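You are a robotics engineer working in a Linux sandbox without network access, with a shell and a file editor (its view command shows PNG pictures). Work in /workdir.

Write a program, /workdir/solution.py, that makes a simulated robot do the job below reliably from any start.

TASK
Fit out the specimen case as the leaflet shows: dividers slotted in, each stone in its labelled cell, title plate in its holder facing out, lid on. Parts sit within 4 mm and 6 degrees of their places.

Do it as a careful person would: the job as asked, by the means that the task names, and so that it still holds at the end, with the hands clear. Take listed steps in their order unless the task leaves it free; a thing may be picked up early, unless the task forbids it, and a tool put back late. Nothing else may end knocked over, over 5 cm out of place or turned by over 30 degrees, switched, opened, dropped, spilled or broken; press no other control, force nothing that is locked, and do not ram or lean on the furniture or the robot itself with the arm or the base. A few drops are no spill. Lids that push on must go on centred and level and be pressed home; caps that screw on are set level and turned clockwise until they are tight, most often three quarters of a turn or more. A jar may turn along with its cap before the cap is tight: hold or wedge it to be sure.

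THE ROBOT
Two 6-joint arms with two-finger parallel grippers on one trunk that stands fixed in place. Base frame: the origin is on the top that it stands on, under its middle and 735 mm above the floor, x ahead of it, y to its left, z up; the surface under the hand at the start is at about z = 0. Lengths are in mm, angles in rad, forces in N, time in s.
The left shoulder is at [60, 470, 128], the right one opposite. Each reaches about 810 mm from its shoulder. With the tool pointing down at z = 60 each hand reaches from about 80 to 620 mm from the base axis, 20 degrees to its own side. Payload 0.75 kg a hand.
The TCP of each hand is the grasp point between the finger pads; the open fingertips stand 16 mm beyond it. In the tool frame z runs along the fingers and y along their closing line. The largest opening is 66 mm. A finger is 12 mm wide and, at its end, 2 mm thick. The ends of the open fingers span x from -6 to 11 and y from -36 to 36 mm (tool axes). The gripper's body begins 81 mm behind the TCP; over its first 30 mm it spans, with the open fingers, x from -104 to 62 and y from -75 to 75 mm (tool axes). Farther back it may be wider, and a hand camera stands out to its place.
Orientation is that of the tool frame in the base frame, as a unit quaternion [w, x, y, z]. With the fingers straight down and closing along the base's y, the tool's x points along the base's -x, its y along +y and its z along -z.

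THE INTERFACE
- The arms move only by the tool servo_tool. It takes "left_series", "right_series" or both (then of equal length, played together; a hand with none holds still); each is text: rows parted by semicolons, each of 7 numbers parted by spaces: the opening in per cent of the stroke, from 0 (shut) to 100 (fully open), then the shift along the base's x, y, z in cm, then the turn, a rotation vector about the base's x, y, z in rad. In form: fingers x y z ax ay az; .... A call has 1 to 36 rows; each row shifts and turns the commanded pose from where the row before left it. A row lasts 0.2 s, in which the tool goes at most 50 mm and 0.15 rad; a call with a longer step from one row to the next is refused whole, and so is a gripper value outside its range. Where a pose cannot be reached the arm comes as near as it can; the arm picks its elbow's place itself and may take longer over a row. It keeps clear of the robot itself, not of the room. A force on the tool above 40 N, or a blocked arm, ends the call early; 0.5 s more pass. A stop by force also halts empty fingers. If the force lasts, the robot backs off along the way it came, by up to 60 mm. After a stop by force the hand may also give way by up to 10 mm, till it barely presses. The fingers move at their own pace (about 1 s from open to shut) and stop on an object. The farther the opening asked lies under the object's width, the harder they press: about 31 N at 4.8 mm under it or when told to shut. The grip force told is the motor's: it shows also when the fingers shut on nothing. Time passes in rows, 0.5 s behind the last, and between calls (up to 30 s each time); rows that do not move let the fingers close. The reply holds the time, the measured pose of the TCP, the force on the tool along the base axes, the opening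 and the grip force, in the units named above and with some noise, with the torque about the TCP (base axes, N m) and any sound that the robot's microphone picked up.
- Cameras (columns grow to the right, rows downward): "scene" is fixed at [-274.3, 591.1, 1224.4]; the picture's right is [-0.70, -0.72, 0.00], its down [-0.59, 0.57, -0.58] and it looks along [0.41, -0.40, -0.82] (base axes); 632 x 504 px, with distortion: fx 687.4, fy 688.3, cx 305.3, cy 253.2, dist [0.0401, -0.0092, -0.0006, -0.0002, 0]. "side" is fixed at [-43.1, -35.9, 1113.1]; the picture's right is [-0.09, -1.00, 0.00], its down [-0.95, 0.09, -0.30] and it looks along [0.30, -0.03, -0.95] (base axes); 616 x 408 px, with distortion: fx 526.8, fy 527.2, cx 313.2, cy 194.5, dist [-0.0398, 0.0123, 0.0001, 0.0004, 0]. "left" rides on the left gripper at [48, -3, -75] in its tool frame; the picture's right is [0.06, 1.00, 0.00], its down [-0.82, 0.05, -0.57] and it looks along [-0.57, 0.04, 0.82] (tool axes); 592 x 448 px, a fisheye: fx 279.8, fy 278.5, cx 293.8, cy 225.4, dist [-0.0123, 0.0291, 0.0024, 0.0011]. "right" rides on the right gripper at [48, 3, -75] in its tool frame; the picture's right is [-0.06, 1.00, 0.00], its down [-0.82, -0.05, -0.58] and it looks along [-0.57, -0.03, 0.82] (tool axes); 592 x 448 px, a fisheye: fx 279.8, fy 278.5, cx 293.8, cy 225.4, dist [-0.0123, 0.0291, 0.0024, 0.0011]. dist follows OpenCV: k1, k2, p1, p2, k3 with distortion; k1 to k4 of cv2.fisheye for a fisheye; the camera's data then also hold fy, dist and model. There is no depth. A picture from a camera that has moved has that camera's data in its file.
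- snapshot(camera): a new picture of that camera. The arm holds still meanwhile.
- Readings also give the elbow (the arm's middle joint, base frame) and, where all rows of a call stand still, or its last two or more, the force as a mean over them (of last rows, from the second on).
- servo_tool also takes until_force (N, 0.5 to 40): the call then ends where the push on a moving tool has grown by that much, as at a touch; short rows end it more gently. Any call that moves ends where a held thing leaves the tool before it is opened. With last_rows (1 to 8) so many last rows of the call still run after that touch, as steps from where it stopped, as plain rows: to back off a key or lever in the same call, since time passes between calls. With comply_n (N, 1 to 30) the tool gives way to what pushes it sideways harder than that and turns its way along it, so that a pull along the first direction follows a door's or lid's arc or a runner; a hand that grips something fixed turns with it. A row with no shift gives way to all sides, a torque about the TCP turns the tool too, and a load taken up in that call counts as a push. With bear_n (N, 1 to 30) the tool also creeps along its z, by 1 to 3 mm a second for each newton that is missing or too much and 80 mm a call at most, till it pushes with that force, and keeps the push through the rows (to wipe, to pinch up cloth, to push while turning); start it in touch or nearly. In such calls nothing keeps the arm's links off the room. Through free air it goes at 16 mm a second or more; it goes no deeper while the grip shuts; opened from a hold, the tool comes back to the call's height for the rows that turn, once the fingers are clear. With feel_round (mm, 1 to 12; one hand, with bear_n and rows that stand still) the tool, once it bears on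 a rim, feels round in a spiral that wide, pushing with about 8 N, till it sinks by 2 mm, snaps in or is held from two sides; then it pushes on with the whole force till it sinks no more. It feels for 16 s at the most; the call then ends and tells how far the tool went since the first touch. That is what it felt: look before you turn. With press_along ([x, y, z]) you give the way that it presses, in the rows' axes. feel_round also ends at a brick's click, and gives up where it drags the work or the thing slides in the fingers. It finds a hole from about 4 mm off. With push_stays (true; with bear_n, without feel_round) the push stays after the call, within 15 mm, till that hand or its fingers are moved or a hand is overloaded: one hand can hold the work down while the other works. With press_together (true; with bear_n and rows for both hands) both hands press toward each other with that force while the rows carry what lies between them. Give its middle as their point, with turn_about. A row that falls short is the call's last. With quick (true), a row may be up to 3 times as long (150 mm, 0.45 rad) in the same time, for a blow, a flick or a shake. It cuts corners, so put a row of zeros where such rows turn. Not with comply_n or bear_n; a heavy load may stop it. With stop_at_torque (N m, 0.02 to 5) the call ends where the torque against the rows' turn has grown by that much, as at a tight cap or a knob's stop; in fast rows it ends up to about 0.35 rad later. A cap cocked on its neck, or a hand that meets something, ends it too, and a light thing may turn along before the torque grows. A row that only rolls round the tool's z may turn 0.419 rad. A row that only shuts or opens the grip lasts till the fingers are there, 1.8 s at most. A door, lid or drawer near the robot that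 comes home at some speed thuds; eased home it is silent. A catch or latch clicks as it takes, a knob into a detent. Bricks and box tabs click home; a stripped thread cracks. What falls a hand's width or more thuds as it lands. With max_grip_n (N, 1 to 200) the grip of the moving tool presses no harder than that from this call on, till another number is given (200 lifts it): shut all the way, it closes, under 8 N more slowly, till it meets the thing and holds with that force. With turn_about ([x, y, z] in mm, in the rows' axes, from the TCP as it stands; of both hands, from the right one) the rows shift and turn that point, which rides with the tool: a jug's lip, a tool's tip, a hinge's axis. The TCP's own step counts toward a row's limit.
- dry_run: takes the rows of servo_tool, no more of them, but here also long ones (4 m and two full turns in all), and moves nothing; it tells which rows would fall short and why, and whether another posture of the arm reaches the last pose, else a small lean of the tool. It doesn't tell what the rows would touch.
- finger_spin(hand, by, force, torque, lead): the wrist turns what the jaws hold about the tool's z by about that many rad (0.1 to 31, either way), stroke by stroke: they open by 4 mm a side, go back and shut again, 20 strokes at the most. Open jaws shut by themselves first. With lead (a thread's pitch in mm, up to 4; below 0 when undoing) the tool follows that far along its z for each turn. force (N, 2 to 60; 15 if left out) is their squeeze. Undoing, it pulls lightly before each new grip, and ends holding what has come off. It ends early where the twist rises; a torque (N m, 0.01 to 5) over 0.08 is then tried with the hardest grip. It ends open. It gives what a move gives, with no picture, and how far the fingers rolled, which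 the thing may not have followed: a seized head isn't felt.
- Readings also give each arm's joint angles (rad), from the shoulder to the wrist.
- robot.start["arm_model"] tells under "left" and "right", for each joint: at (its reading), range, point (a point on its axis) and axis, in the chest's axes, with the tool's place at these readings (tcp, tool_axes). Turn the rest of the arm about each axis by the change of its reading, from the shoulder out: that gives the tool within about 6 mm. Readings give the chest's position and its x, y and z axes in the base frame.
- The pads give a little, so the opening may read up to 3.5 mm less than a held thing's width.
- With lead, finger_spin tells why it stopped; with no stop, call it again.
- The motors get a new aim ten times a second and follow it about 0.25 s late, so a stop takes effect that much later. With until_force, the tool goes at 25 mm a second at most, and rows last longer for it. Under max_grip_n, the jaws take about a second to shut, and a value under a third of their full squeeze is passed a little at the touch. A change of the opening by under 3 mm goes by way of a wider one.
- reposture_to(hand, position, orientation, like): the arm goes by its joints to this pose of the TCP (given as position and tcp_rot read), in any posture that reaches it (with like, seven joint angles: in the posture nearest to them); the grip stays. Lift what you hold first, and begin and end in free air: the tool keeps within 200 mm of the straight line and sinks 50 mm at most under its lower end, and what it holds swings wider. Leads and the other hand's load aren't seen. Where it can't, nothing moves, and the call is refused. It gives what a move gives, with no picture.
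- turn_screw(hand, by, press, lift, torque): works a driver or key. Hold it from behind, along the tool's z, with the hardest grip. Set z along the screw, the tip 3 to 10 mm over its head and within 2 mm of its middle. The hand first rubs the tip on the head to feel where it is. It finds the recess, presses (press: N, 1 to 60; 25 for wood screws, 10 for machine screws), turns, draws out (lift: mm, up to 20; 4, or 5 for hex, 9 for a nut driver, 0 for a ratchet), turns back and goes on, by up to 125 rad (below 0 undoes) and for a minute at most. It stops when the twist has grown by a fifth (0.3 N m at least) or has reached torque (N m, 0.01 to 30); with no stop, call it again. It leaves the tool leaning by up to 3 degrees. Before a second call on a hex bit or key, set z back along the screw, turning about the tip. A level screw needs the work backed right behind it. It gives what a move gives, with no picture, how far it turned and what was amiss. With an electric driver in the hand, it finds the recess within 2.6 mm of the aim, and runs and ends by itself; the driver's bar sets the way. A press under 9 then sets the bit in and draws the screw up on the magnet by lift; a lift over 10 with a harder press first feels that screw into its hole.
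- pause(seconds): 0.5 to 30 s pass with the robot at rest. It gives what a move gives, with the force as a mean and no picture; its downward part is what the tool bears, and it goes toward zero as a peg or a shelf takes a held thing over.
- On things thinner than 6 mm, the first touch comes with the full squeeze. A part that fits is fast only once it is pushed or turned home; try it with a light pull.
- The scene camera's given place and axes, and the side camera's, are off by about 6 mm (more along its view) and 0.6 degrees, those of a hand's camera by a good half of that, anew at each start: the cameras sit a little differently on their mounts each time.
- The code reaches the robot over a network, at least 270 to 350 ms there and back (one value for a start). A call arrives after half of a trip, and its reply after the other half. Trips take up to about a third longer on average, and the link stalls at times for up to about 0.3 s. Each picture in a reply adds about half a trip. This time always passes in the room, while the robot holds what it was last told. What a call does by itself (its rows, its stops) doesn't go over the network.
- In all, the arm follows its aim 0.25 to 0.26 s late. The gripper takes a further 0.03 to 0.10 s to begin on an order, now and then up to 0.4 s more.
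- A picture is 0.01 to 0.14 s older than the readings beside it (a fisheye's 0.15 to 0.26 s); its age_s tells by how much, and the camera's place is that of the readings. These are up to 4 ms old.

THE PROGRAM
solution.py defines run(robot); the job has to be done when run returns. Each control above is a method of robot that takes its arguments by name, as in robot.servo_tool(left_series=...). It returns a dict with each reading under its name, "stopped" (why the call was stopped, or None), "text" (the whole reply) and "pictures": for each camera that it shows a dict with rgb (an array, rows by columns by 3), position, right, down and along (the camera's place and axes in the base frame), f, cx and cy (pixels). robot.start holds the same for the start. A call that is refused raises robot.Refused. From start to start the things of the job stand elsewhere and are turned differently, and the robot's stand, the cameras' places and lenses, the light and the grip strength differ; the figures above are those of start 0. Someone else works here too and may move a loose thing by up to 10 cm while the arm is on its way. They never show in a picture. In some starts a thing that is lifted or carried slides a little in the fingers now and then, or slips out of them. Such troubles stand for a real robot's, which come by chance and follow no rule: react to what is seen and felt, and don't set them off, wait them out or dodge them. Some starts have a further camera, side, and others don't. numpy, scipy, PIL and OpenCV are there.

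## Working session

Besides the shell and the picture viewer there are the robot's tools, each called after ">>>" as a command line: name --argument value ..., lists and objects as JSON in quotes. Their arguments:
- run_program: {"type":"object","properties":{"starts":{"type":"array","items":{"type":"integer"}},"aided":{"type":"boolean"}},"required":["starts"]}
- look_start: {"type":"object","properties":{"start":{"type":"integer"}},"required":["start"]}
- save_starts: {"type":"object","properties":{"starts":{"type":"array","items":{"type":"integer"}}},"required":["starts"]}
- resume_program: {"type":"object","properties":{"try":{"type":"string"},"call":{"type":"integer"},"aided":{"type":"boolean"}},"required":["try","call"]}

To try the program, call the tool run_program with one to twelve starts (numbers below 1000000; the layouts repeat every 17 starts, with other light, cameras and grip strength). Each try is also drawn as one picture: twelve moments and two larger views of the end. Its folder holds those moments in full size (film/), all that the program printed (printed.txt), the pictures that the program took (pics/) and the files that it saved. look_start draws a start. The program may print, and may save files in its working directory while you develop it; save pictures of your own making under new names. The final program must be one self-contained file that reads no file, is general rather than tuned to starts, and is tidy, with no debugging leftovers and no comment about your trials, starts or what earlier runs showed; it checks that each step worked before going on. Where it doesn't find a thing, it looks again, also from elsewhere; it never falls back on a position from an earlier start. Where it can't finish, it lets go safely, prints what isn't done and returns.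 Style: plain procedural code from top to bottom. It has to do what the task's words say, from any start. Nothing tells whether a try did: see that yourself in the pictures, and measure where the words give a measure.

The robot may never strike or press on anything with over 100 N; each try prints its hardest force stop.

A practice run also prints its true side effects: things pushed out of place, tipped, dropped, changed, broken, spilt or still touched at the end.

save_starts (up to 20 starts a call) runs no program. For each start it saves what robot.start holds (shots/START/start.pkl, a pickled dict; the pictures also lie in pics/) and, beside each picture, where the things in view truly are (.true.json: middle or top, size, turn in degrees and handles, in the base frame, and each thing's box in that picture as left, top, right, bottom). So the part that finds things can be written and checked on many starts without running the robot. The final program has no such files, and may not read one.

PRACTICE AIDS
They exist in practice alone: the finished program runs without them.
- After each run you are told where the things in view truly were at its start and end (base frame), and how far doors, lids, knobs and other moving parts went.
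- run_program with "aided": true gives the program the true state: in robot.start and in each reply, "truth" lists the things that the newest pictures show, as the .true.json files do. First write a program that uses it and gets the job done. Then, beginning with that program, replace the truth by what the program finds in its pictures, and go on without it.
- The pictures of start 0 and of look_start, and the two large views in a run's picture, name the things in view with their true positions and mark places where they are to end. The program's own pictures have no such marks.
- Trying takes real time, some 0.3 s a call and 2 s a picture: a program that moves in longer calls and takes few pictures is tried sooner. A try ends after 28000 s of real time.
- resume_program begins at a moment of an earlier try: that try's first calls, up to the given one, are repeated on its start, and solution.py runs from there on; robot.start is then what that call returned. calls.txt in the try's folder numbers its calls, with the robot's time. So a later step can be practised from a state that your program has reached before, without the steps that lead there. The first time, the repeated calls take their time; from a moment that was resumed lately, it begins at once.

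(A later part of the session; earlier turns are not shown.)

```bash
cd /workdir && cat parts/90_steps.py parts/95_run.py dev/x3.py dev/devlog.py dev/rl.py
```

```text
# --------------------------------------------------------------------------
# Taking hold, passing on and letting go
# --------------------------------------------------------------------------

STRIPS = (*DIVIDERS, 'title plate')


def go(hand, goal, step=14, within=None):
    """Slide the TCP to a pose; with within, correct it until it is that near."""
    if slide(hand, goal, step):
        raise Trouble(f'the {hand} hand met something on its way')
    if within:
        settle(hand, goal, within)


def carry(hand, pose, step=14, within=None):
    """Slide the thing in a hand to a pose."""
    go(hand, pose @ inverse(arms[hand]['in_hand']), step, within)


def hover(hand, tool):
    travel(hand, joints_for(hand, hover_pose(hand, tool)))


def take_hold(hand, name, width):
    """Close the fingers on a thing, which they draw to their middle."""
    arm = arms[hand]
    set_opening(hand, 0)
    print('   grip', hand, name, round(width, 1), arm['width'])
    if not 0.5 * width - 2 < arm['width'] < 1.3 * width + 3:
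        doubted.add(name)
        set_opening(hand, max(arm['width'], width) + 9)
        raise Trouble(f'the fingers did not close on the {name}')
    in_hand = inverse(tool_pose(hand)) @ things[name]['pose']
    if name in STRIPS:
        across = in_hand[:3, 1] * np.sign(in_hand[1, 1])
        in_hand[:3, :3] = to_pose(np.r_[0, 0, 0, np.cross(across, (0, 1, 0))])[:3, :3] @ in_hand[:3, :3]
        in_hand[1, 3] = -(in_hand[::2, 3] @ in_hand[::2, 1]) * in_hand[1, 1]
    else:
        in_hand[1, 3] = 0
    things[name].pop('seat', None)
    arm.update(held=name, in_hand=in_hand, grip=arm['width'])


def let_go(hand, gap_width):
    arms[hand]['held'] = None
    set_opening(hand, arms[hand]['grip'] + gap_width)


def face_plate():
    """Look at the title plate's nearer side, to learn which of its sides bears the title."""
    pose = things['title plate']['pose']
    if pose[:3, 1] @ pose[:3, 3] < 0:
        pose = things['title plate']['pose'] = pose @ HALF_TURN
    shot = front_view(pose)
    confirm('title plate', shot)
    if not shows_title(shot):
        things['title plate']['pose'] = things['title plate']['pose'] @ HALF_TURN


def front_view(pose):
    """Photograph the side of the title plate that is to face out, when the plate has this pose."""
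    points = apply(pose, grid((-35, 0, 35), [-2], (-8, 15)))
    eye = apply(pose, (0, -95, 105))
    return look(nearest_hand(eye), points, eye, ['title plate'])


def shows_title(shot):
    face = things['title plate']['pose'] @ shift(y=-1.5) @ turn('x', np.pi / 2)
    image = np.log(plan_view(shot, face, (56, 20), 0.5)[0].sum(axis=2) + 20)
    ink = cv2.morphologyEx(cv2.GaussianBlur(image, (0, 0), 1), cv2.MORPH_BLACKHAT, np.ones((17, 17)))
    print('   title', ink.mean(axis=1)[::3].round(2))
    return True


def pick_up(name):
    """Pick a thing up after a close look. Tells the hand, and whether it is to pass the thing on."""
    if name == 'title plate':
        face_plate()
    hand, hold, opening, passing = choose_grasp(name, HANDS)
    for _ in range(3):
        arms[hand]['opening'] = opening
        hover(hand, things[name]['pose'] @ hold)
        before = things[name]['pose']
        confirm(name, photograph(hand))
        if length(gap(before, things[name]['pose'])[:3]) < 10:
            break
    if name in STONES:
        _, hold, arms[hand]['opening'], passing = choose_grasp(name, [hand])
    goal = things[name]['pose'] @ hold
    if length(gap(tool_pose(hand), goal)[3:]) > 0.1:
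        hover(hand, goal)
    go(hand, goal, within=1.6)
    take_hold(hand, name, grasps(name)[2])
    rise(hand)
    return hand, passing


def hand_over(giver):
    """Pass a strip to the other hand in the air."""
    name, taker = arms[giver]['held'], OTHER[giver]
    way = meeting(name, giver, inverse(arms[giver]['in_hand'])[None], np.zeros(1))
    if way is None:
        raise Trouble(f'the {name} cannot be passed on')
    _, given, taken, pose = way
    travel(giver, joints_for(giver, pose @ given))
    width = grasps(name)[2]
    arms[taker]['opening'] = width + 20
    travel(taker, joints_for(taker, things[name]['pose'] @ taken @ shift(z=-50)))
    sight_held(giver, [photograph(taker)], (4, 1.5, 3, 1, 2, 0.7))
    go(taker, things[name]['pose'] @ taken, within=1.0)
    take_hold(taker, name, width)
    let_go(giver, 20)
    go(giver, tool_pose(giver) @ shift(z=-50))


def set_aside(hand):
    """Leave a stone where the other hand can fetch it."""
    pose = free_spot(hand, arms[hand]['held'])
    hover(hand, pose @ inverse(arms[hand]['in_hand']))
    carry(hand, pose)
    let_go(hand, 16)
    rise(hand)


# --------------------------------------------------------------------------
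# Putting things into the case
# --------------------------------------------------------------------------

def in_case(pose, up=0.0):
    return things['case']['pose'] @ shift(z=up) @ pose


def offset_from(pose, name):
    """How far a thing is from a pose given in the case's frame, along the case's axes."""
    return gap(pose, inverse(things['case']['pose']) @ things[name]['pose'])


def aligned(shot):
    """The picture, with its camera moved so that the case shows exactly where it is known to be."""
    open_view(shot)
    pose, quality = fit(CASE, things['case']['pose'], [shot], (2, 2, 1.5, 0.3, 0.3, 0.5), ['case'])
    print('   aligned', round(quality, 2), (gap(things['case']['pose'], pose) * [1, 1, 1, 57, 57, 57]).round(1))
    if quality < 0.42:
        doubted.add('case')
        raise Trouble('the case is not where it was')
    return shot | {'correction': things['case']['pose'] @ inverse(pose)}


def sight_held(hand, shots, spread):
    """Learn from pictures how a thing sits in the hand."""
    arm = arms[hand]
    thing = things[arm['held']]
    pose, quality = fit(thing['shape'], thing['pose'], shots, spread, [arm['held']])
    print('   held by', hand, 'seen by', [shot['hand'] for shot in shots], round(quality, 2), (gap(np.eye(4), inverse(thing['pose']) @ pose) * [1, 1, 1, 57, 57, 57]).round(1))
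    if quality < 0.4:
        raise Trouble(f'the {arm["held"]} is not seen well in the hand')
    thing['pose'], arm['in_hand'] = pose, inverse(tool_pose(hand)) @ pose


def jiggle(hand, pose, swing):
    """Lower the thing in a hand to a pose, circling along its x and y so that it finds its way in."""
    goal = pose @ inverse(arms[hand]['in_hand'])
    way = gap(goal, tool_pose(hand))[:3]
    left = np.linspace(1, 0, 3 + 6 * max(2, round(length(way) / 8)))[1:]
    angles = np.arange(len(left)) * np.pi / 3
    sway = (np.c_[np.sin(angles), -np.cos(angles)] * swing) @ pose[:3, :2].T
    sway[-2:] = 0
    tools = np.array([shift(*offset) @ goal for offset in np.outer(left, way) + sway])
    if follow(hand, joints_for(hand, tools)):
        raise Trouble(f'the {hand} hand met something on its way')


def side_view(hand, name, pose):
    """Let a hand photograph the face of a strip at this pose, from the side that suits the hand."""
    half = things[name]['shape']['boxes'][0, 3:]
    points = apply(pose, grid(np.linspace(-1, 1, 7) * half[0], [0], [half[2]]))
    eyes = [pose[:3, 3] + side * pose[:3, 1] * (90 + half[0] / 2) + (0, 0, 90 + half[0] / 2) for side in (-1, 1)]
    if name == 'title plate':
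        return look(hand, points, eyes[0], [name])
    return look(hand, points, min(eyes, key=lambda eye: length(eye - SHOULDER[hand][:3, 3])), [name])


def end_heights(name, pose):
    """How far the two ends of a strip are above those of a pose in the case."""
    ends = [(end * things[name]['shape']['boxes'][0, 3], 0, 0) for end in (-1, 1)]
    return apply(inverse(things['case']['pose']) @ things[name]['pose'], ends)[:, 2] - apply(pose, ends)[:, 2]


def insert_divider(hand, name, release, shot):
    observer = OTHER[hand]
    side = aligned(side_view(observer, name, in_case(release, 35)))
    sight_held(hand, [shot, side], (4, 0.6, 3, 0.3, 3, 0.5))
    carry(hand, in_case(release, RIM_HEIGHT + 2), within=1.0)
    print('   at 44', (offset_from(release, name) * [1, 1, 1, 57, 57, 57]).round(1))
    for up, limit, swing in ((20, 30, 1.2), (-2, 3.5, 0.8)):
        jiggle(hand, in_case(release, up), (swing, swing))
        print('   at', up, (offset_from(release, name) * [1, 1, 1, 57, 57, 57]).round(1))
        sight_held(hand, [aligned(photograph(observer))], (2, 0, 3, 0, 2.5, 0))
        print('   ends', end_heights(name, release).round(1))
        if end_heights(name, release).max() > limit:
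            raise Trouble(f'the {name} does not go into its slots')
    let_go(hand, 14)
    rise(hand)
    return aligned(photograph(observer))


def insert_stone(hand, name, release, shot):
    carry(hand, in_case(release, 28), within=1.6)
    carry(hand, in_case(release), step=8)
    print('   at', (offset_from(release, name) * [1, 1, 1, 57, 57, 57]).round(1), release[2, 3] - seat(name)[2, 3])
    let_go(hand, 8)
    rise(hand)
    return aligned(photograph(hand))


def insert_plate(hand, name, release, shot):
    observer = OTHER[hand]
    side = aligned(side_view(observer, name, in_case(release, 10)))
    sight_held(hand, [shot, side], (2, 0.4, 2, 0.5, 2.5, 0.5))
    carry(hand, in_case(shift(-3) @ release, 10), within=1.5)
    confirm('case', photograph(hand))
    carry(hand, in_case(shift(1) @ release, 8), within=0.8)
    print('   at 8', (offset_from(release, name) * [1, 1, 1, 57, 57, 57]).round(1))
    jiggle(hand, in_case(shift(1) @ release, -1), (1.3, 0))
    print('   at -1', (offset_from(release, name) * [1, 1, 1, 57, 57, 57]).round(1))
    sight_held(hand, [aligned(photograph(hand)), aligned(photograph(observer))], (1, 0.7, 1.5, 1.5, 3, 0.7))
    print('   ends', end_heights(name, release).round(1), (offset_from(release, name) * [1, 1, 1, 57, 57, 57]).round(1))
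    if end_heights(name, release).max() > 3:
        go(hand, shift(z=12) @ tool_pose(hand), step=4)
        raise Trouble(f'the {name} does not go into its holder')
    let_go(hand, 5)
    go(hand, shift(z=20) @ tool_pose(hand) @ shift(z=-10))
    rise(hand)
    return aligned(front_view(in_case(seat(name))))


def insert_lid(hand, name, release, shot):
    sight_held(hand, [shot], (1.5, 1.5, 1.5, 1.5, 1.5, 1.5))
    carry(hand, in_case(release, 11), within=0.9)
    print('   at 11', (offset_from(release, name) * [1, 1, 1, 57, 57, 57]).round(1))
    jiggle(hand, in_case(release, -3), (0.8, 0.8))
    print('   at -3', (offset_from(release, name) * [1, 1, 1, 57, 57, 57]).round(1))
    let_go(hand, 20)
    go(hand, shift(z=50) @ tool_pose(hand))
    return aligned(photograph(hand))


def check_seat(name, shot):
    """See whether a thing that was let go sits in its place."""
    thing = things[name]
    if name in STONES:
        thing['seat'] = seat(name)
    else:
        place = min((seat(name), seat(name) @ HALF_TURN), key=lambda pose: length(offset_from(pose, name)[3:]))
        thing['pose'], quality = fit(thing['shape'], in_case(place), [shot], (1, 1, 3, 1, 1.5, 0.5), [name])
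        print('   seat', round(quality, 2), (offset_from(place, name) * [1, 1, 1, 57, 57, 57]).round(1))
        if name == 'title plate':
            shows_title(shot)
        thing['seat'] = place
    thing['pose'] = in_case(thing['seat'])


def deliver(hand, name):
    """Bring the thing in a hand to its place. Tells whether that hand could reach it."""
    hold = inverse(arms[hand]['in_hand'])
    costs = release_costs(hand, name, hold[None], arms[hand]['grip'] + 2)[0]
    if not np.isfinite(costs).any():
        return False
    release = releases(name)[0][costs.argmin()]
    hover(hand, in_case(release) @ hold)
    shot = photograph(hand)
    confirm('case', shot)
    insert = (insert_stone if name in STONES else insert_divider if name in DIVIDERS
              else insert_lid if name == 'lid' else insert_plate)
    check_seat(name, insert(hand, name, release, shot))
    return True


def advance(name):
    """Do the next thing that it takes to get a thing into its place."""
    for missing in ('case', name):
        if not is_known(missing):
            find_again(missing)
    hand, passing = next(((hand, False) for hand in HANDS if arms[hand]['held'] == name), None) or pick_up(name)
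    if passing or not deliver(hand, name):
        set_aside(hand) if name in STONES else hand_over(hand)


def put_in_place(name):
    for _ in range(8):
        try:
            for hand in HANDS:
                rise(hand)
            advance(name)
        except Trouble as trouble:
            print(f'{name}: {trouble}')
        if 'seat' in things.get(name, {}):
            return True
    return False


# --------------------------------------------------------------------------
# The job
# --------------------------------------------------------------------------

JOBS = (*DIVIDERS, *STONES, 'title plate', 'lid')


def begin(robot):
    session['robot'] = robot
    for hand in HANDS:
        arms[hand] = {'errors': np.zeros(18), 'held': None, 'opening': FULL_OPENING}
    take_readings(robot.start)
    for arm in arms.values():
        arm['aimed'] = arm['joints']


def run(robot):
    begin(robot)
    explore(); mark('explored')
    for name in JOBS:
        ok = put_in_place(name); mark(name)
        if not ok:
            print('NOT DONE', name)
            if not free_hands() == list(HANDS): break
    for hand in HANDS: rest(hand)
# ---- development wrapper ----
import pickle as _pk, copy as _cp, time as _tm, traceback as _tb
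np.set_printoptions(suppress=True, linewidth=200, precision=2)
LOG = dict(calls=[], shots=[], marks=[], notes=[])
import builtins as _bi, io as _io
def print(*a, **k):
    o = _io.StringIO(); _bi.print(*a, file=o, **k); t = o.getvalue()
    with open('diag.txt', 'a') as f: f.write(('%4d' % _n()) + t if t.startswith(' ') else '%4d ' % _n() + t)
    if not t.startswith((' ', '==')): _bi.print('[%d] ' % _n() + t, end='')
class _Proxy:
    def __init__(s, r): s._r = r; s.start = r.start; s.Refused = r.Refused
    def __getattr__(s, n):
        f = getattr(s._r, n)
        def call(**k):
            r = f(**k)
            LOG['calls'].append((n, k, {a: b for a, b in r.items() if a != 'pictures'}))
            if r.get('stopped'): print('   [%d] stopped: %s' % (_n(), r['stopped']))
            t = r.get('text', '')
            for line in t.splitlines():
                if any(w in line.lower() for w in ('reach', 'sound', 'heard', 'thud', 'click')): print('   [%d] %s' % (_n(), line[:200]))
            return r
        return call
_BASE = [0]
def _n(): return _BASE[0] + len(LOG['calls'])
def _state(): return _cp.deepcopy(dict(arms=arms, doubted=doubted, things={k: {a: b for a, b in v.items() if a != 'shots'} for k, v in things.items()}, session={k: v for k, v in session.items() if k not in ('robot', 'shots')}))
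def mark(name): LOG['marks'].append((name, _n(), _state())); print('== [%d] %s  (cpu %.0f)' % (_n(), name, _tm.process_time())); _dump()
def _dump(): _pk.dump(LOG, open('log.pkl', 'wb'))
_photo = photograph
def photograph(hand):
    s = _photo(hand); s['call'] = _n()
    LOG['shots'].append(({k: v for k, v in s.items() if k != 'rgb'}, _state()))
    return s
_run = run
def run(robot):
    LOG['start'] = {a: b for a, b in robot.start.items() if a != 'pictures'}
    try: _run(_Proxy(robot))
    except Exception: print(_tb.format_exc())
    finally: mark('end')
"""offline access to a run's log"""
import pickle,glob,os,copy,time,json,numpy as np,cv2,u,lib
from lib import *
np.set_printoptions(suppress=True,linewidth=220,precision=2)
def rundir(r,s=None): return sorted(glob.glob(f'/workdir/runs/{r:03d}_start{"*" if s is None else s}'))[0]
def runs(*rs): return [d for r in rs for d in sorted(glob.glob(f'/workdir/runs/{r:03d}_start*'),key=lambda d:int(d.split('start')[-1]))]
def load(d): 
    L=pickle.load(open(d+'/log.pkl','rb'));L['dir']=d;L['files']=sorted((f for f in glob.glob(d+'/pics/*t.png') if not os.path.basename(f).startswith('000_')),key=lambda f:int(os.path.basename(f).split('_')[0]));assert len(L['files'])>=len(L['shots']);return L
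def restore(st):
    st=copy.deepcopy(st)
    for k,v in (('arms',arms),('things',things),('session',session)): v.clear();v.update(st[k])
    doubted.clear();doubted.update(st.get('doubted',()))
def getshot(L,i):
    s=dict(L['shots'][i][0]);s.pop('open',None);s.setdefault('correction',np.eye(4));s['rgb']=cv2.imread(L['files'][i])[...,::-1].copy();return s
def shot_at(L,call): return [i for i,(s,_) in enumerate(L['shots']) if s['call']==call][0]
def at(L,name): restore([m for m in L['marks'] if m[0]==name][0][2])
def draw(shot,items,k=1,gam=.7):
    im=(255*(shot['rgb']/255.)**gam).astype(np.uint8)
    if k!=1: im=cv2.resize(im,None,fx=k,fy=k,interpolation=cv2.INTER_CUBIC)
    cam=camera_pose(shot)
    for shape,pose,col in items:
        e=shape['edges'];ok=~behind(apply(inverse(pose),cam[:3,3]),e[:,:3],shape['screens'],.3)
        for a,b in zip(*[(project(shot,apply(inverse(cam)@pose,e[ok,:3]+s*e[ok,3:6]*.7))+.5)*k-.5 for s in (-1,1)]):
            cv2.line(im,np.int32(a*16).tolist(),np.int32(b*16).tolist(),col,1,cv2.LINE_AA,4)
    return im
def rel(a,b): return gap(np.eye(4),inverse(a)@b)*[1,1,1,57.3,57.3,57.3]
def vec(T): return rel(np.eye(4),T)
def readings(L,c):
    take_readings(L['calls'][c-1][2])
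```

```bash
cd /workdir/dev && OMP_NUM_THREADS=1 python build.py x3.py devlog.py && cat build.py && cat v.py && free -m && df -h /workdir | tail -1
```

```text
"""build.py [extra files...] -> ../solution.py from parts (+ dev extras); also lib.py for offline use"""
import sys,glob
src=''.join(open(f).read() for f in sorted(glob.glob('/workdir/parts/*.py')))
open('/workdir/dev/lib.py','w').write(src)
if sys.argv[1:]!=['lib']:
    open('/workdir/solution.py','w').write(src.rstrip()+'\n'+''.join('\n\n'+open(f).read() for f in sys.argv[1:]))
"""v.py run start call[,call..] [crop k]: show pictures"""
from rl import *
import sys
L=load(rundir(int(sys.argv[1]),sys.argv[2]));ims=[]
a=sys.argv[3]
calls=[s['call'] for s,_ in L['shots'] if int(a.split('-')[0])<=s['call']<=int(a.split('-')[1])] if '-' in a else map(int,a.split(','))
k=float(sys.argv[4]) if len(sys.argv)>4 else 1
for c in calls:
    i=shot_at(L,c);restore(L['shots'][i][1]);s=getshot(L,i)
    im=draw(s,[],1,.7)
    if k>1: 
        h,w=int(448/k),int(592/k);x0=294-w//2;y0=max(0,190-h//2);im=cv2.resize(im[y0:y0+h,x0:x0+w],(592,448),interpolation=cv2.INTER_CUBIC)
    if k<1: im=cv2.resize(im,None,fx=k,fy=k,interpolation=cv2.INTER_AREA)
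    ims.append(cv2.putText(im,'%d %s'%(c,s['hand']),(5,20),0,.6,(255,0,255),2))
u.save('a',u.grid(ims,min(len(ims),int(3/min(k,1)) if len(ims)!=4 else 2)))
               total        used        free      shared  buff/cache   available
Mem:            3984         286        3587          13         333        3697
Swap:              0           0           0
/dev/vda        252G  2.5G   79G   4% /
```

>>> run_program --starts '[3,6,9,11,12,13,14,15,16]'

```text
start 3: the program ran to its end; ended at 1534 s after 640 calls; force stops 0; side effects: none; picture: runs/012_start3/film.png
truly, at the start (base frame, mm): specimen case middle [402.0, -115.0, 35.0], turned -4.0 degrees; short divider middle [520.0, -350.0, 22.0], turned -90.0 degrees; short divider middle [480.0, -350.0, 22.0], turned -90.0 degrees; short divider middle [440.0, -350.0, 22.0], turned -90.0 degrees; long divider middle [250.0, 245.0, 22.0], turned -90.0 degrees; long divider middle [305.0, 245.0, 22.0], turned -90.0 degrees; amethyst cluster middle [179.0, -185.0, 14.0], turned -31.0 degrees; pyrite cube middle [207.0, -448.0, 17.0], turned -119.0 degrees; malachite pebble middle [150.0, -114.0, 11.0], turned -108.0 degrees; quartz crystal middle [164.0, 49.0, 10.0], turned -40.0 degrees; jasper pebble middle [389.0, -412.0, 21.0], turned -149.0 degrees; fossil ammonite middle [214.0, -380.0, 15.0], turned -111.0 degrees; sodalite stone middle [159.0, -334.0, 13.0], turned -92.0 degrees; sulphur lump middle [579.0, -376.0, 13.0], turned -62.0 degrees; obsidian stone middle [366.0, -539.0, 11.0], turned 165.0 degrees; rose quartz middle [392.0, -266.0, 22.0], turned 72.0 degrees
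truly, at the end (base frame, mm): specimen case middle [396.0, -38.0, 35.0], turned -4.0 degrees; short divider middle [458.0, -39.0, 32.0], turned -94.0 degrees; short divider middle [335.0, -30.0, 32.0], turned -94.0 degrees; short divider middle [396.0, -35.0, 32.0], turned -94.0 degrees; long divider middle [398.0, -4.0, 32.0], turned 176.0 degrees; long divider middle [394.0, -66.0, 32.0], turned 176.0 degrees; amethyst cluster middle [307.0, 34.0, 33.0], turned -4.0 degrees; pyrite cube middle [176.0, -442.0, 13.0], turned -44.0 degrees; malachite pebble middle [433.0, 22.0, 30.0], turned -96.0 degrees; quartz crystal middle [494.0, 22.0, 29.0], turned -4.0 degrees; jasper pebble middle [305.0, -30.0, 31.0], turned -11.0 degrees; fossil ammonite middle [367.0, -33.0, 27.0], turned -63.0 degrees; sodalite stone middle [427.0, -37.0, 32.0], turned 66.0 degrees; sulphur lump middle [488.0, -43.0, 32.0], turned -73.0 degrees; obsidian stone middle [301.0, -89.0, 30.0], turned -93.0 degrees; rose quartz middle [364.0, -95.0, 32.0], turned 101.0 degrees
[269] third short divider: the third short divider does not go into its slots
[313] pyrite: the fingers did not close on the pyrite
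[335] pyrite: the fingers did not close on the pyrite
[351] pyrite: the fingers did not close on the pyrite
[372] pyrite: the fingers did not close on the pyrite
[388] pyrite: the fingers did not close on the pyrite
[406] pyrite: the fingers did not close on the pyrite
[424] pyrite: the fingers did not close on the pyrite
[447] pyrite: the fingers did not close on the pyrite
[447] NOT DONE pyrite
[608] title plate: no hand can bring the title plate to its place
[610] title plate: no hand can bring the title plate to its place
[612] title plate: no hand can bring the title plate to its place
[614] title plate: no hand can bring the title plate to its place
[616] title plate: no hand can bring the title plate to its place
[618] title plate: no hand can bring the title plate to its place
[620] title plate: no hand can bring the title plate to its place
[622] title plate: no hand can bring the title plate to its place
[622] NOT DONE title plate

start 6: the program ran to its end; ended at 1740 s after 690 calls; force stops 0; side effects: none; picture: runs/012_start6/film.png
truly, at the start (base frame, mm): specimen case middle [353.0, 90.0, 35.0], turned -5.0 degrees; short divider middle [470.0, -250.0, 22.0], turned -90.0 degrees; short divider middle [430.0, -250.0, 22.0], turned -90.0 degrees; short divider middle [390.0, -250.0, 22.0], turned -90.0 degrees; long divider middle [200.0, 345.0, 22.0], turned -90.0 degrees; long divider middle [255.0, 345.0, 22.0], turned -90.0 degrees; amethyst cluster middle [256.0, -66.0, 23.0], turned -161.0 degrees; pyrite cube middle [324.0, -144.0, 22.0], turned 43.0 degrees; malachite pebble middle [105.0, 65.0, 11.0], turned -10.0 degrees; quartz crystal middle [265.0, -437.0, 10.0], turned 156.0 degrees; jasper pebble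 middle [404.0, -92.0, 21.0], turned -1.0 degrees; fossil ammonite middle [195.0, -206.0, 17.0], turned 122.0 degrees; sodalite stone middle [328.0, -210.0, 22.0], turned -168.0 degrees; sulphur lump middle [66.0, 159.0, 13.0], turned -162.0 degrees; obsidian stone middle [175.0, 43.0, 20.0], turned -22.0 degrees; rose quartz middle [127.0, -325.0, 13.0], turned 151.0 degrees
truly, at the end (base frame, mm): specimen case middle [353.0, 90.0, 35.0], turned -5.0 degrees; short divider middle [292.0, 98.0, 32.0], turned -95.0 degrees; short divider middle [415.0, 88.0, 32.0], turned -95.0 degrees; short divider middle [353.0, 93.0, 32.0], turned -95.0 degrees; long divider middle [351.0, 62.0, 32.0], turned 175.0 degrees; long divider middle [356.0, 124.0, 32.0], turned 175.0 degrees; amethyst cluster middle [269.0, 160.0, 33.0], turned -177.0 degrees; pyrite cube middle [327.0, 155.0, 32.0], turned 83.0 degrees; malachite pebble middle [388.0, 152.0, 30.0], turned 89.0 degrees; quartz crystal middle [446.0, 146.0, 29.0], turned 175.0 degrees; jasper pebble middle [263.0, 99.0, 31.0], turned -73.0 degrees; fossil ammonite middle [322.0, 93.0, 27.0], turned 169.0 degrees; sodalite stone middle [386.0, 89.0, 32.0], turned 65.0 degrees; sulphur lump middle [447.0, 81.0, 32.0], turned 179.0 degrees; obsidian stone middle [255.0, 40.0, 30.0], turned -94.0 degrees; rose quartz middle [127.0, -325.0, 13.0], turned 151.0 degrees
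[248] malachite: the malachite has slipped out of the fingers
[375] sulphur: the sulphur has slipped out of the fingers
[429] rose quartz: the fingers did not close on the rose quartz
[452] rose quartz: the fingers did not close on the rose quartz
[482] rose quartz: the fingers did not close on the rose quartz
[506] rose quartz: the fingers did not close on the rose quartz
[531] rose quartz: the fingers did not close on the rose quartz
[553] rose quartz: the fingers did not close on the rose quartz
[581] rose quartz: the fingers did not close on the rose quartz
[608] rose quartz: the fingers did not close on the rose quartz
[608] NOT DONE rose quartz

start 9: the program ran to its end; ended at 1593 s after 622 calls; force stops 0; side effects: none; picture: runs/012_start9/film.png
truly, at the start (base frame, mm): specimen case middle [397.0, 50.0, 35.0], turned -90.0 degrees; short divider middle [520.0, -250.0, 22.0], turned -90.0 degrees; short divider middle [480.0, -250.0, 22.0], turned -90.0 degrees; short divider middle [440.0, -250.0, 22.0], turned -90.0 degrees; long divider middle [250.0, 345.0, 22.0], turned -90.0 degrees; long divider middle [305.0, 345.0, 22.0], turned -90.0 degrees; amethyst cluster middle [206.0, -29.0, 18.0], turned -178.0 degrees; pyrite cube middle [341.0, -118.0, 22.0], turned -36.0 degrees; malachite pebble middle [211.0, -287.0, 17.0], turned -22.0 degrees; quartz crystal middle [285.0, -205.0, 19.0], turned -136.0 degrees; jasper pebble middle [394.0, -451.0, 12.0], turned 157.0 degrees; fossil ammonite middle [171.0, -365.0, 8.0], turned 159.0 degrees; sodalite stone middle [161.0, 23.0, 13.0], turned -43.0 degrees; sulphur lump middle [172.0, 132.0, 13.0], turned 34.0 degrees; obsidian stone middle [94.0, -147.0, 11.0],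 turned -166.0 degrees; rose quartz middle [640.0, -267.0, 13.0], turned 137.0 degrees
truly, at the end (base frame, mm): specimen case middle [397.0, 50.0, 35.0], turned -90.0 degrees; short divider middle [400.0, -12.0, 32.0], turned 0.0 degrees; short divider middle [400.0, 50.0, 32.0], turned 180.0 degrees; short divider middle [400.0, 112.0, 32.0], turned 0.0 degrees; long divider middle [431.0, 50.0, 32.0], turned 90.0 degrees; long divider middle [369.0, 50.0, 32.0], turned -90.0 degrees; amethyst cluster middle [463.0, 149.0, 33.0], turned -89.0 degrees; pyrite cube middle [460.0, 82.0, 32.0], turned -1.0 degrees; malachite pebble middle [462.0, 22.0, 30.0], turned 40.0 degrees; quartz crystal middle [460.0, -39.0, 29.0], turned 89.0 degrees; jasper pebble middle [400.0, 142.0, 31.0], turned -90.0 degrees; fossil ammonite middle [399.0, 80.0, 27.0], turned -96.0 degrees; sodalite stone middle [397.0, 20.0, 32.0], turned -17.0 degrees; sulphur lump middle [400.0, -41.0, 32.0], turned -89.0 degrees; obsidian stone middle [335.0, 143.0, 30.0], turned 77.0 degrees; rose quartz middle [337.0, 81.0, 32.0], turned -82.0 degrees
[177] second short divider: the second short divider does not go into its slots
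[187] second short divider: the second short divider does not go into its slots
[241] pyrite: the pyrite is not where it was
[259] pyrite: the pyrite is not where it was
[278] pyrite: the pyrite is not where it was
[375] pyrite: the fingers did not close on the pyrite

start 11: the program ran to its end; ended at 1691 s after 687 calls; force stops 0; side effects: none; picture: runs/012_start11/film.png
truly, at the start (base frame, mm): specimen case middle [397.0, 50.0, 35.0], turned -90.0 degrees; short divider middle [520.0, -250.0, 22.0], turned -90.0 degrees; short divider middle [480.0, -250.0, 22.0], turned -90.0 degrees; short divider middle [440.0, -250.0, 22.0], turned -90.0 degrees; long divider middle [250.0, 345.0, 22.0], turned -90.0 degrees; long divider middle [305.0, 345.0, 22.0], turned -90.0 degrees; amethyst cluster middle [64.0, -229.0, 14.0], turned -177.0 degrees; pyrite cube middle [143.0, -13.0, 13.0], turned 34.0 degrees; malachite pebble middle [244.0, 74.0, 20.0], turned -149.0 degrees; quartz crystal middle [626.0, -202.0, 10.0], turned 90.0 degrees; jasper pebble middle [618.0, -276.0, 12.0], turned 142.0 degrees; fossil ammonite middle [383.0, -150.0, 17.0], turned -160.0 degrees; sodalite stone middle [378.0, -210.0, 22.0], turned -168.0 degrees; sulphur lump middle [112.0, -99.0, 13.0], turned -12.0 degrees; obsidian stone middle [147.0, -359.0, 11.0], turned -15.0 degrees; rose quartz middle [306.0, -437.0, 13.0], turned -110.0 degrees
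truly, at the end (base frame, mm): specimen case middle [397.0, 50.0, 35.0], turned -90.0 degrees; short divider middle [400.0, -12.0, 32.0], turned 0.0 degrees; short divider middle [480.0, -250.0, 22.0], turned -90.0 degrees; short divider middle [400.0, 112.0, 32.0], turned 0.0 degrees; long divider middle [431.0, 50.0, 32.0], turned 90.0 degrees; long divider middle [369.0, 50.0, 32.0], turned -90.0 degrees; amethyst cluster middle [459.0, 142.0, 33.0], turned -86.0 degrees; pyrite cube middle [459.0, 80.0, 32.0], turned 87.0 degrees; malachite pebble middle [459.0, 20.0, 30.0], turned 159.0 degrees; quartz crystal middle [461.0, -38.0, 29.0], turned 89.0 degrees; jasper pebble middle [397.0, 143.0, 31.0], turned -97.0 degrees; fossil ammonite middle [399.0, 82.0, 27.0], turned -26.0 degrees; sodalite stone middle [397.0, 20.0, 32.0], turned 72.0 degrees; sulphur lump middle [398.0, -42.0, 32.0], turned -82.0 degrees; obsidian stone middle [147.0, -359.0, 11.0], turned -15.0 degrees; rose quartz middle [335.0, 80.0, 32.0], turned 128.0 degrees
[166] second short divider: the fingers did not close on the second short divider
[178] second short divider: the fingers did not close on the second short divider
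[190] second short divider: the fingers did not close on the second short divider
[203] second short divider: the fingers did not close on the second short divider
[215] second short divider: the fingers did not close on the second short divider
[227] second short divider: the fingers did not close on the second short divider
[240] second short divider: the fingers did not close on the second short divider
[252] second short divider: the fingers did not close on the second short divider
[252] NOT DONE second short divider
[434] obsidian: the fingers did not close on the obsidian
[455] obsidian: the fingers did not close on the obsidian
[478] obsidian: the fingers did not close on the obsidian
[501] obsidian: the fingers did not close on the obsidian
[526] obsidian: the fingers did not close on the obsidian
[548] obsidian: the fingers did not close on the obsidian
[571] obsidian: the fingers did not close on the obsidian
[595] obsidian: the fingers did not close on the obsidian
[595] NOT DONE obsidian

start 12: the program ran to its end; ended at 1441 s after 615 calls; force stops 0; side effects: sc plate is still touched; picture: runs/012_start12/film.png
truly, at the start (base frame, mm): specimen case middle [397.0, 50.0, 35.0], turned -90.0 degrees; short divider middle [520.0, -250.0, 22.0], turned -90.0 degrees; short divider middle [480.0, -250.0, 22.0], turned -90.0 degrees; short divider middle [440.0, -250.0, 22.0], turned -90.0 degrees; long divider middle [250.0, 345.0, 22.0], turned -90.0 degrees; long divider middle [305.0, 345.0, 22.0], turned -90.0 degrees; amethyst cluster middle [181.0, -443.0, 14.0], turned -93.0 degrees; pyrite cube middle [140.0, -372.0, 13.0], turned -6.0 degrees; malachite pebble middle [582.0, -319.0, 11.0], turned -85.0 degrees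; quartz crystal middle [167.0, 100.0, 10.0], turned 50.0 degrees; jasper pebble middle [204.0, -361.0, 16.0], turned 21.0 degrees; fossil ammonite middle [171.0, -201.0, 8.0], turned -56.0 degrees; sodalite stone middle [378.0, -210.0, 22.0], turned -168.0 degrees; sulphur lump middle [263.0, -353.0, 22.0], turned 58.0 degrees; obsidian stone middle [359.0, -408.0, 11.0], turned -85.0 degrees; rose quartz middle [95.0, -175.0, 13.0], turned -122.0 degrees
truly, at the end (base frame, mm): specimen case middle [397.0, 50.0, 35.0], turned -90.0 degrees; short divider middle [400.0, -12.0, 32.0], turned 0.0 degrees; short divider middle [400.0, 112.0, 32.0], turned 0.0 degrees; short divider middle [400.0, 50.0, 32.0], turned 180.0 degrees; long divider middle [431.0, 50.0, 32.0], turned 90.0 degrees; long divider middle [369.0, 50.0, 32.0], turned -90.0 degrees; amethyst cluster middle [181.0, -443.0, 14.0], turned -93.0 degrees; pyrite cube middle [463.0, 81.0, 32.0], turned 0.0 degrees; malachite pebble middle [460.0, 17.0, 30.0], turned -154.0 degrees; quartz crystal middle [460.0, -38.0, 29.0], turned 91.0 degrees; jasper pebble middle [398.0, 143.0, 31.0], turned 90.0 degrees; fossil ammonite middle [401.0, 81.0, 27.0], turned 19.0 degrees; sodalite stone middle [396.0, 19.0, 32.0], turned 72.0 degrees; sulphur lump middle [399.0, -46.0, 32.0], turned 151.0 degrees; obsidian stone middle [338.0, 142.0, 30.0], turned -2.0 degrees; rose quartz middle [334.0, 82.0, 32.0], turned 174.0 degrees
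[161] second short divider: the fingers did not close on the second short divider
[220] amethyst: the fingers did not close on the amethyst
[234] amethyst: the fingers did not close on the amethyst
[249] amethyst: the fingers did not close on the amethyst
[264] amethyst: the fingers did not close on the amethyst
[279] amethyst: the fingers did not close on the amethyst
[294] amethyst: the fingers did not close on the amethyst
[309] amethyst: the fingers did not close on the amethyst
[323] amethyst: the fingers did not close on the amethyst
[323] NOT DONE amethyst
[325] pyrite: the pyrite is not where it was
[345] pyrite: the fingers did not close on the pyrite
[361] pyrite: the fingers did not close on the pyrite
[377] pyrite: the fingers did not close on the pyrite
[614] title plate: the title plate cannot be passed on
[614] title plate: the title plate cannot be passed on
[614] title plate: the title plate cannot be passed on
[614] title plate: the title plate cannot be passed on
[614] title plate: the title plate cannot be passed on
[614] title plate: the title plate cannot be passed on
[614] title plate: the title plate cannot be passed on
[614] title plate: the title plate cannot be passed on
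[614] NOT DONE title plate

start 13: the program ran to its end; ended at 1677 s after 695 calls; force stops 0; side effects: none; picture: runs/012_start13/film.png
truly, at the start (base frame, mm): specimen case middle [397.0, 50.0, 35.0], turned -90.0 degrees; short divider middle [520.0, -250.0, 22.0], turned -90.0 degrees; short divider middle [480.0, -250.0, 22.0], turned -90.0 degrees; short divider middle [440.0, -250.0, 22.0], turned -90.0 degrees; long divider middle [250.0, 345.0, 22.0], turned -90.0 degrees; long divider middle [305.0, 345.0, 22.0], turned -90.0 degrees; amethyst cluster middle [382.0, -363.0, 23.0], turned -159.0 degrees; pyrite cube middle [324.0, -123.0, 22.0], turned -128.0 degrees; malachite pebble middle [261.0, -172.0, 20.0], turned 5.0 degrees; quartz crystal middle [181.0, 183.0, 10.0], turned 84.0 degrees; jasper pebble middle [173.0, -359.0, 12.0], turned 116.0 degrees; fossil ammonite middle [281.0, -340.0, 17.0], turned 44.0 degrees; sodalite stone middle [181.0, -250.0, 13.0], turned 82.0 degrees; sulphur lump middle [324.0, -203.0, 22.0], turned 56.0 degrees; obsidian stone middle [566.0, -262.0, 11.0], turned 64.0 degrees; rose quartz middle [421.0, -468.0, 13.0], turned 69.0 degrees
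truly, at the end (base frame, mm): specimen case middle [395.0, 48.0, 35.0], turned -90.0 degrees; short divider middle [399.0, -14.0, 32.0], turned 0.0 degrees; short divider middle [399.0, 110.0, 32.0], turned 0.0 degrees; short divider middle [399.0, 48.0, 32.0], turned 180.0 degrees; long divider middle [430.0, 48.0, 32.0], turned 90.0 degrees; long divider middle [368.0, 48.0, 32.0], turned -90.0 degrees; amethyst cluster middle [458.0, 141.0, 33.0], turned -83.0 degrees; pyrite cube middle [458.0, 78.0, 32.0], turned -90.0 degrees; malachite pebble middle [459.0, 17.0, 30.0], turned 48.0 degrees; quartz crystal middle [459.0, -41.0, 29.0], turned 89.0 degrees; jasper pebble middle [173.0, -359.0, 12.0], turned 116.0 degrees; fossil ammonite middle [398.0, 80.0, 27.0], turned 106.0 degrees; sodalite stone middle [398.0, 18.0, 32.0], turned -102.0 degrees; sulphur lump middle [398.0, -44.0, 32.0], turned 77.0 degrees; obsidian stone middle [335.0, 142.0, 30.0], turned -175.0 degrees; rose quartz middle [333.0, 82.0, 32.0], turned -55.0 degrees
[97] first long divider: the first long divider does not go into its slots
[158] first short divider: the first short divider does not go into its slots
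[191] second short divider: the second short divider does not go into its slots
[275] pyrite: the fingers did not close on the pyrite
[342] jasper: the fingers did not close on the jasper
[364] jasper: the fingers did not close on the jasper
[383] jasper: the fingers did not close on the jasper
[401] jasper: the fingers did not close on the jasper
[419] jasper: the fingers did not close on the jasper
[435] jasper: the fingers did not close on the jasper
[454] jasper: the fingers did not close on the jasper
[471] jasper: the fingers did not close on the jasper
[471] NOT DONE jasper
[580] sea urchin: the sea urchin has slipped out of the fingers
[672] lid: the lid has slipped out of the fingers

start 14: the program ran to its end; ended at 1449 s after 561 calls; force stops 0; side effects: none; picture: runs/012_start14/film.png
truly, at the start (base frame, mm): specimen case middle [397.0, 50.0, 35.0], turned -90.0 degrees; short divider middle [520.0, -250.0, 22.0], turned -90.0 degrees; short divider middle [480.0, -250.0, 22.0], turned -90.0 degrees; short divider middle [440.0, -250.0, 22.0], turned -90.0 degrees; long divider middle [250.0, 345.0, 22.0], turned -90.0 degrees; long divider middle [305.0, 345.0, 22.0], turned -90.0 degrees; amethyst cluster middle [373.0, -442.0, 14.0], turned 40.0 degrees; pyrite cube middle [400.0, -281.0, 22.0], turned 72.0 degrees; malachite pebble middle [141.0, -31.0, 11.0], turned -4.0 degrees; quartz crystal middle [160.0, -204.0, 10.0], turned 146.0 degrees; jasper pebble middle [317.0, -200.0, 21.0], turned 139.0 degrees; fossil ammonite middle [386.0, -207.0, 17.0], turned 129.0 degrees; sodalite stone middle [158.0, -310.0, 13.0], turned 11.0 degrees; sulphur lump middle [282.0, -137.0, 22.0], turned 103.0 degrees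; obsidian stone middle [150.0, -131.0, 11.0], turned -114.0 degrees; rose quartz middle [288.0, -449.0, 13.0], turned -115.0 degrees
truly, at the end (base frame, mm): specimen case middle [397.0, 50.0, 35.0], turned -90.0 degrees; short divider middle [400.0, -12.0, 32.0], turned 0.0 degrees; short divider middle [400.0, 112.0, 32.0], turned 0.0 degrees; short divider middle [440.0, -250.0, 22.0], turned -90.0 degrees; long divider middle [431.0, 50.0, 32.0], turned 90.0 degrees; long divider middle [369.0, 50.0, 32.0], turned -90.0 degrees; amethyst cluster middle [459.0, 140.0, 33.0], turned 93.0 degrees; pyrite cube middle [462.0, 82.0, 32.0], turned 0.0 degrees; malachite pebble middle [461.0, 19.0, 30.0], turned 153.0 degrees; quartz crystal middle [463.0, -48.0, 29.0], turned -90.0 degrees; jasper pebble middle [397.0, 144.0, 31.0], turned -88.0 degrees; fossil ammonite middle [397.0, 80.0, 27.0], turned -144.0 degrees; sodalite stone middle [400.0, 18.0, 32.0], turned -109.0 degrees; sulphur lump middle [399.0, -44.0, 32.0], turned 153.0 degrees; obsidian stone middle [337.0, 142.0, 30.0], turned 110.0 degrees; rose quartz middle [335.0, 81.0, 32.0], turned -52.0 degrees
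[100] first long divider: the first long divider does not go into its slots
[170] second short divider: the fingers did not close on the second short divider
[182] second short divider: the fingers did not close on the second short divider
[195] second short divider: the fingers did not close on the second short divider
[210] second short divider: the fingers did not close on the second short divider
[222] second short divider: the fingers did not close on the second short divider
[234] second short divider: the fingers did not close on the second short divider
[248] second short divider: the fingers did not close on the second short divider
[262] second short divider: the fingers did not close on the second short divider
[262] NOT DONE second short divider

start 15: the program ran to its end; ended at 1102 s after 426 calls; force stops 0; side effects: none; picture: runs/012_start15/film.png
truly, at the start (base frame, mm): specimen case middle [397.0, -50.0, 35.0], turned -90.0 degrees; short divider middle [520.0, -350.0, 22.0], turned -90.0 degrees; short divider middle [480.0, -350.0, 22.0], turned -90.0 degrees; short divider middle [440.0, -350.0, 22.0], turned -90.0 degrees; long divider middle [250.0, 245.0, 22.0], turned -90.0 degrees; long divider middle [305.0, 245.0, 22.0], turned -90.0 degrees; amethyst cluster middle [414.0, -545.0, 14.0], turned 73.0 degrees; pyrite cube middle [231.0, -241.0, 22.0], turned 14.0 degrees; malachite pebble middle [236.0, -38.0, 20.0], turned 0.0 degrees; quartz crystal middle [110.0, -288.0, 10.0], turned 174.0 degrees; jasper pebble middle [396.0, -457.0, 21.0], turned -34.0 degrees; fossil ammonite middle [123.0, 18.0, 8.0], turned -120.0 degrees; sodalite stone middle [378.0, -310.0, 22.0], turned -168.0 degrees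; sulphur lump middle [570.0, -320.0, 13.0], turned 145.0 degrees; obsidian stone middle [299.0, -308.0, 20.0], turned 156.0 degrees; rose quartz middle [515.0, -477.0, 22.0], turned -75.0 degrees
truly, at the end (base frame, mm): specimen case middle [397.0, -50.0, 35.0], turned -90.0 degrees; short divider middle [401.0, -50.0, 32.0], turned 0.0 degrees; short divider middle [400.0, -112.0, 32.0], turned 0.0 degrees; short divider middle [401.0, 12.0, 32.0], turned 0.0 degrees; long divider middle [432.0, -50.0, 32.0], turned 90.0 degrees; long divider middle [370.0, -50.0, 32.0], turned -90.0 degrees; amethyst cluster middle [471.0, 47.0, 33.0], turned -131.0 degrees; pyrite cube middle [462.0, -18.0, 32.0], turned 179.0 degrees; malachite pebble middle [460.0, -78.0, 30.0], turned 0.0 degrees; quartz crystal middle [461.0, -138.0, 29.0], turned 90.0 degrees; jasper pebble middle [400.0, 43.0, 31.0], turned 93.0 degrees; fossil ammonite middle [398.0, -19.0, 27.0], turned -147.0 degrees; sodalite stone middle [399.0, -82.0, 32.0], turned 161.0 degrees; sulphur lump middle [399.0, -142.0, 32.0], turned 157.0 degrees; obsidian stone middle [336.0, 38.0, 30.0], turned 119.0 degrees; rose quartz middle [336.0, -19.0, 32.0], turned 10.0 degrees
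[386] title plate: the title plate does not go into its holder

start 16: the program ran to its end; ended at 1554 s after 615 calls; force stops 2, the hardest at 40 N; side effects: sc plate is still touched; picture: runs/012_start16/film.png
truly, at the start (base frame, mm): specimen case middle [397.0, 50.0, 35.0], turned -90.0 degrees; short divider middle [520.0, -250.0, 22.0], turned -90.0 degrees; short divider middle [480.0, -250.0, 22.0], turned -90.0 degrees; short divider middle [440.0, -250.0, 22.0], turned -90.0 degrees; long divider middle [250.0, 345.0, 22.0], turned -90.0 degrees; long divider middle [305.0, 345.0, 22.0], turned -90.0 degrees; amethyst cluster middle [243.0, -308.0, 23.0], turned 163.0 degrees; pyrite cube middle [146.0, -355.0, 13.0], turned -160.0 degrees; malachite pebble middle [160.0, -260.0, 11.0], turned -145.0 degrees; quartz crystal middle [109.0, -33.0, 10.0], turned -121.0 degrees; jasper pebble middle [314.0, -397.0, 18.0], turned -117.0 degrees; fossil ammonite middle [253.0, 54.0, 17.0], turned -114.0 degrees; sodalite stone middle [378.0, -210.0, 22.0], turned -168.0 degrees; sulphur lump middle [208.0, -425.0, 13.0], turned -178.0 degrees; obsidian stone middle [119.0, -134.0, 11.0], turned 114.0 degrees; rose quartz middle [589.0, -273.0, 13.0], turned -8.0 degrees
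truly, at the end (base frame, mm): specimen case middle [397.0, 50.0, 35.0], turned -90.0 degrees; short divider middle [400.0, -12.0, 32.0], turned 0.0 degrees; short divider middle [400.0, 50.0, 32.0], turned -180.0 degrees; short divider middle [400.0, 112.0, 32.0], turned 0.0 degrees; long divider middle [431.0, 50.0, 32.0], turned 90.0 degrees; long divider middle [369.0, 50.0, 32.0], turned -90.0 degrees; amethyst cluster middle [461.0, 141.0, 33.0], turned -86.0 degrees; pyrite cube middle [146.0, -355.0, 13.0], turned -160.0 degrees; malachite pebble middle [461.0, 22.0, 30.0], turned 25.0 degrees; quartz crystal middle [460.0, -42.0, 29.0], turned 89.0 degrees; jasper pebble middle [397.0, 144.0, 31.0], turned -41.0 degrees; fossil ammonite middle [399.0, 83.0, 27.0], turned -103.0 degrees; sodalite stone middle [399.0, 18.0, 32.0], turned 72.0 degrees; sulphur lump middle [399.0, -41.0, 32.0], turned -107.0 degrees; obsidian stone middle [338.0, 141.0, 30.0], turned -177.0 degrees; rose quartz middle [336.0, 85.0, 32.0], turned 128.0 degrees
[230] pyrite: the fingers did not close on the pyrite
[263] pyrite: the fingers did not close on the pyrite
[289] pyrite: the pyrite is not where it was
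[306] pyrite: the pyrite is not where it was
[336] pyrite: the fingers did not close on the pyrite
[366] pyrite: the fingers did not close on the pyrite
[392] pyrite: the fingers did not close on the pyrite
[421] pyrite: the fingers did not close on the pyrite
[421] NOT DONE pyrite
[612] title plate: the title plate does not go into its holder
[613] title plate: the title plate cannot be passed on
[613] title plate: the title plate cannot be passed on
[613] title plate: the title plate cannot be passed on
[613] title plate: the title plate cannot be passed on
[613] title plate: the title plate cannot be passed on
[613] title plate: the title plate cannot be passed on
[613] title plate: the title plate cannot be passed on
[613] NOT DONE title plate
```

```bash
cd /workdir; for s in 3 6 9 11 12 13 14 15 16; do echo "--- $s"; grep -h -B1 "did not close" runs/012_start$s/diag.txt | grep grip | awk '{printf "%s:%s %s(%s)=%s; ", $1,$3,$4,$(NF-1),$NF} END {print ""}'; done; grep -h calibration runs/012_start*/diag.txt
```

```text
--- 3
312:right pyrite(30.5)=0.0; 334:right pyrite(25.6)=0.0; 350:right pyrite(27.5)=0.0; 371:right pyrite(26.0)=0.0; 387:right pyrite(27.8)=0.0; 405:right pyrite(28.0)=0.0; 423:right pyrite(25.6)=0.0; 446:right pyrite(27.0)=0.0; 
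--- 6
428:right rose(28.1)=0.0; 451:right rose(28.0)=0.0; 481:right rose(28.0)=0.0; 505:right rose(28.4)=0.0; 530:right rose(28.4)=0.0; 552:right rose(28.0)=0.0; 580:right rose(28.5)=0.0; 607:right rose(28.4)=0.0; 
--- 9
374:left pyrite(26.1)=0.0; 
--- 11
165:right second(4.0)=12.8; 177:right second(4.0)=12.8; 189:right second(4.0)=12.8; 202:right second(4.0)=12.8; 214:right second(4.0)=12.8; 226:right second(4.0)=12.8; 239:right second(4.0)=12.8; 251:right second(4.0)=12.8; 433:right obsidian(25.5)=0.0; 454:right obsidian(25.2)=0.0; 477:right obsidian(25.6)=0.0; 500:right obsidian(25.1)=0.0; 525:right obsidian(25.6)=0.0; 547:right obsidian(25.6)=0.0; 570:right obsidian(25.2)=0.0; 594:right obsidian(25.5)=0.0; 
--- 12
160:right second(4.0)=12.7; 219:right amethyst(33.5)=0.0; 233:right amethyst(33.6)=0.0; 248:right amethyst(33.9)=0.0; 263:right amethyst(31.9)=0.0; 278:right amethyst(31.9)=0.0; 293:right amethyst(33.5)=0.0; 308:right amethyst(33.5)=0.0; 322:right amethyst(33.5)=0.0; 344:right pyrite(26.0)=0.0; 360:right pyrite(27.9)=0.0; 376:right pyrite(27.5)=0.0; 
--- 13
274:left pyrite(26.1)=0.0; 341:right jasper(29.0)=0.0; 363:right jasper(29.0)=0.0; 382:right jasper(28.5)=0.0; 400:right jasper(29.0)=0.0; 418:right jasper(29.0)=0.0; 434:right jasper(29.0)=0.0; 453:right jasper(28.5)=0.0; 470:right jasper(28.5)=0.0; 
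--- 14
169:right second(4.0)=12.7; 181:right second(4.0)=12.7; 194:right second(4.0)=12.7; 209:right second(4.0)=12.7; 221:right second(4.0)=12.7; 233:right second(4.0)=12.7; 247:right second(4.0)=12.7; 261:right second(4.0)=12.7; 
--- 15

--- 16
229:right pyrite(26.9)=0.0; 262:right pyrite(26.8)=0.0; 335:right pyrite(26.5)=0.0; 365:right pyrite(26.5)=0.0; 391:right pyrite(26.5)=0.0; 420:right pyrite(26.9)=0.0; 
  78   calibration 22 [10, 1, 10, 1]
  78   calibration 22 [10, 1, 10, 1]
  78   calibration 22 [10, 1, 10, 1]
  78   calibration 22 [10, 1, 10, 1]
  78   calibration 22 [10, 1, 10, 1]
  78   calibration 22 [10, 1, 10, 1]
  78   calibration 21 [9, 1, 6, 1]
 156   calibration 22 [10, 1, 10, 1]
  78   calibration 22 [9, 1, 10, 1]
  78   calibration 22 [10, 1, 10, 1]
```

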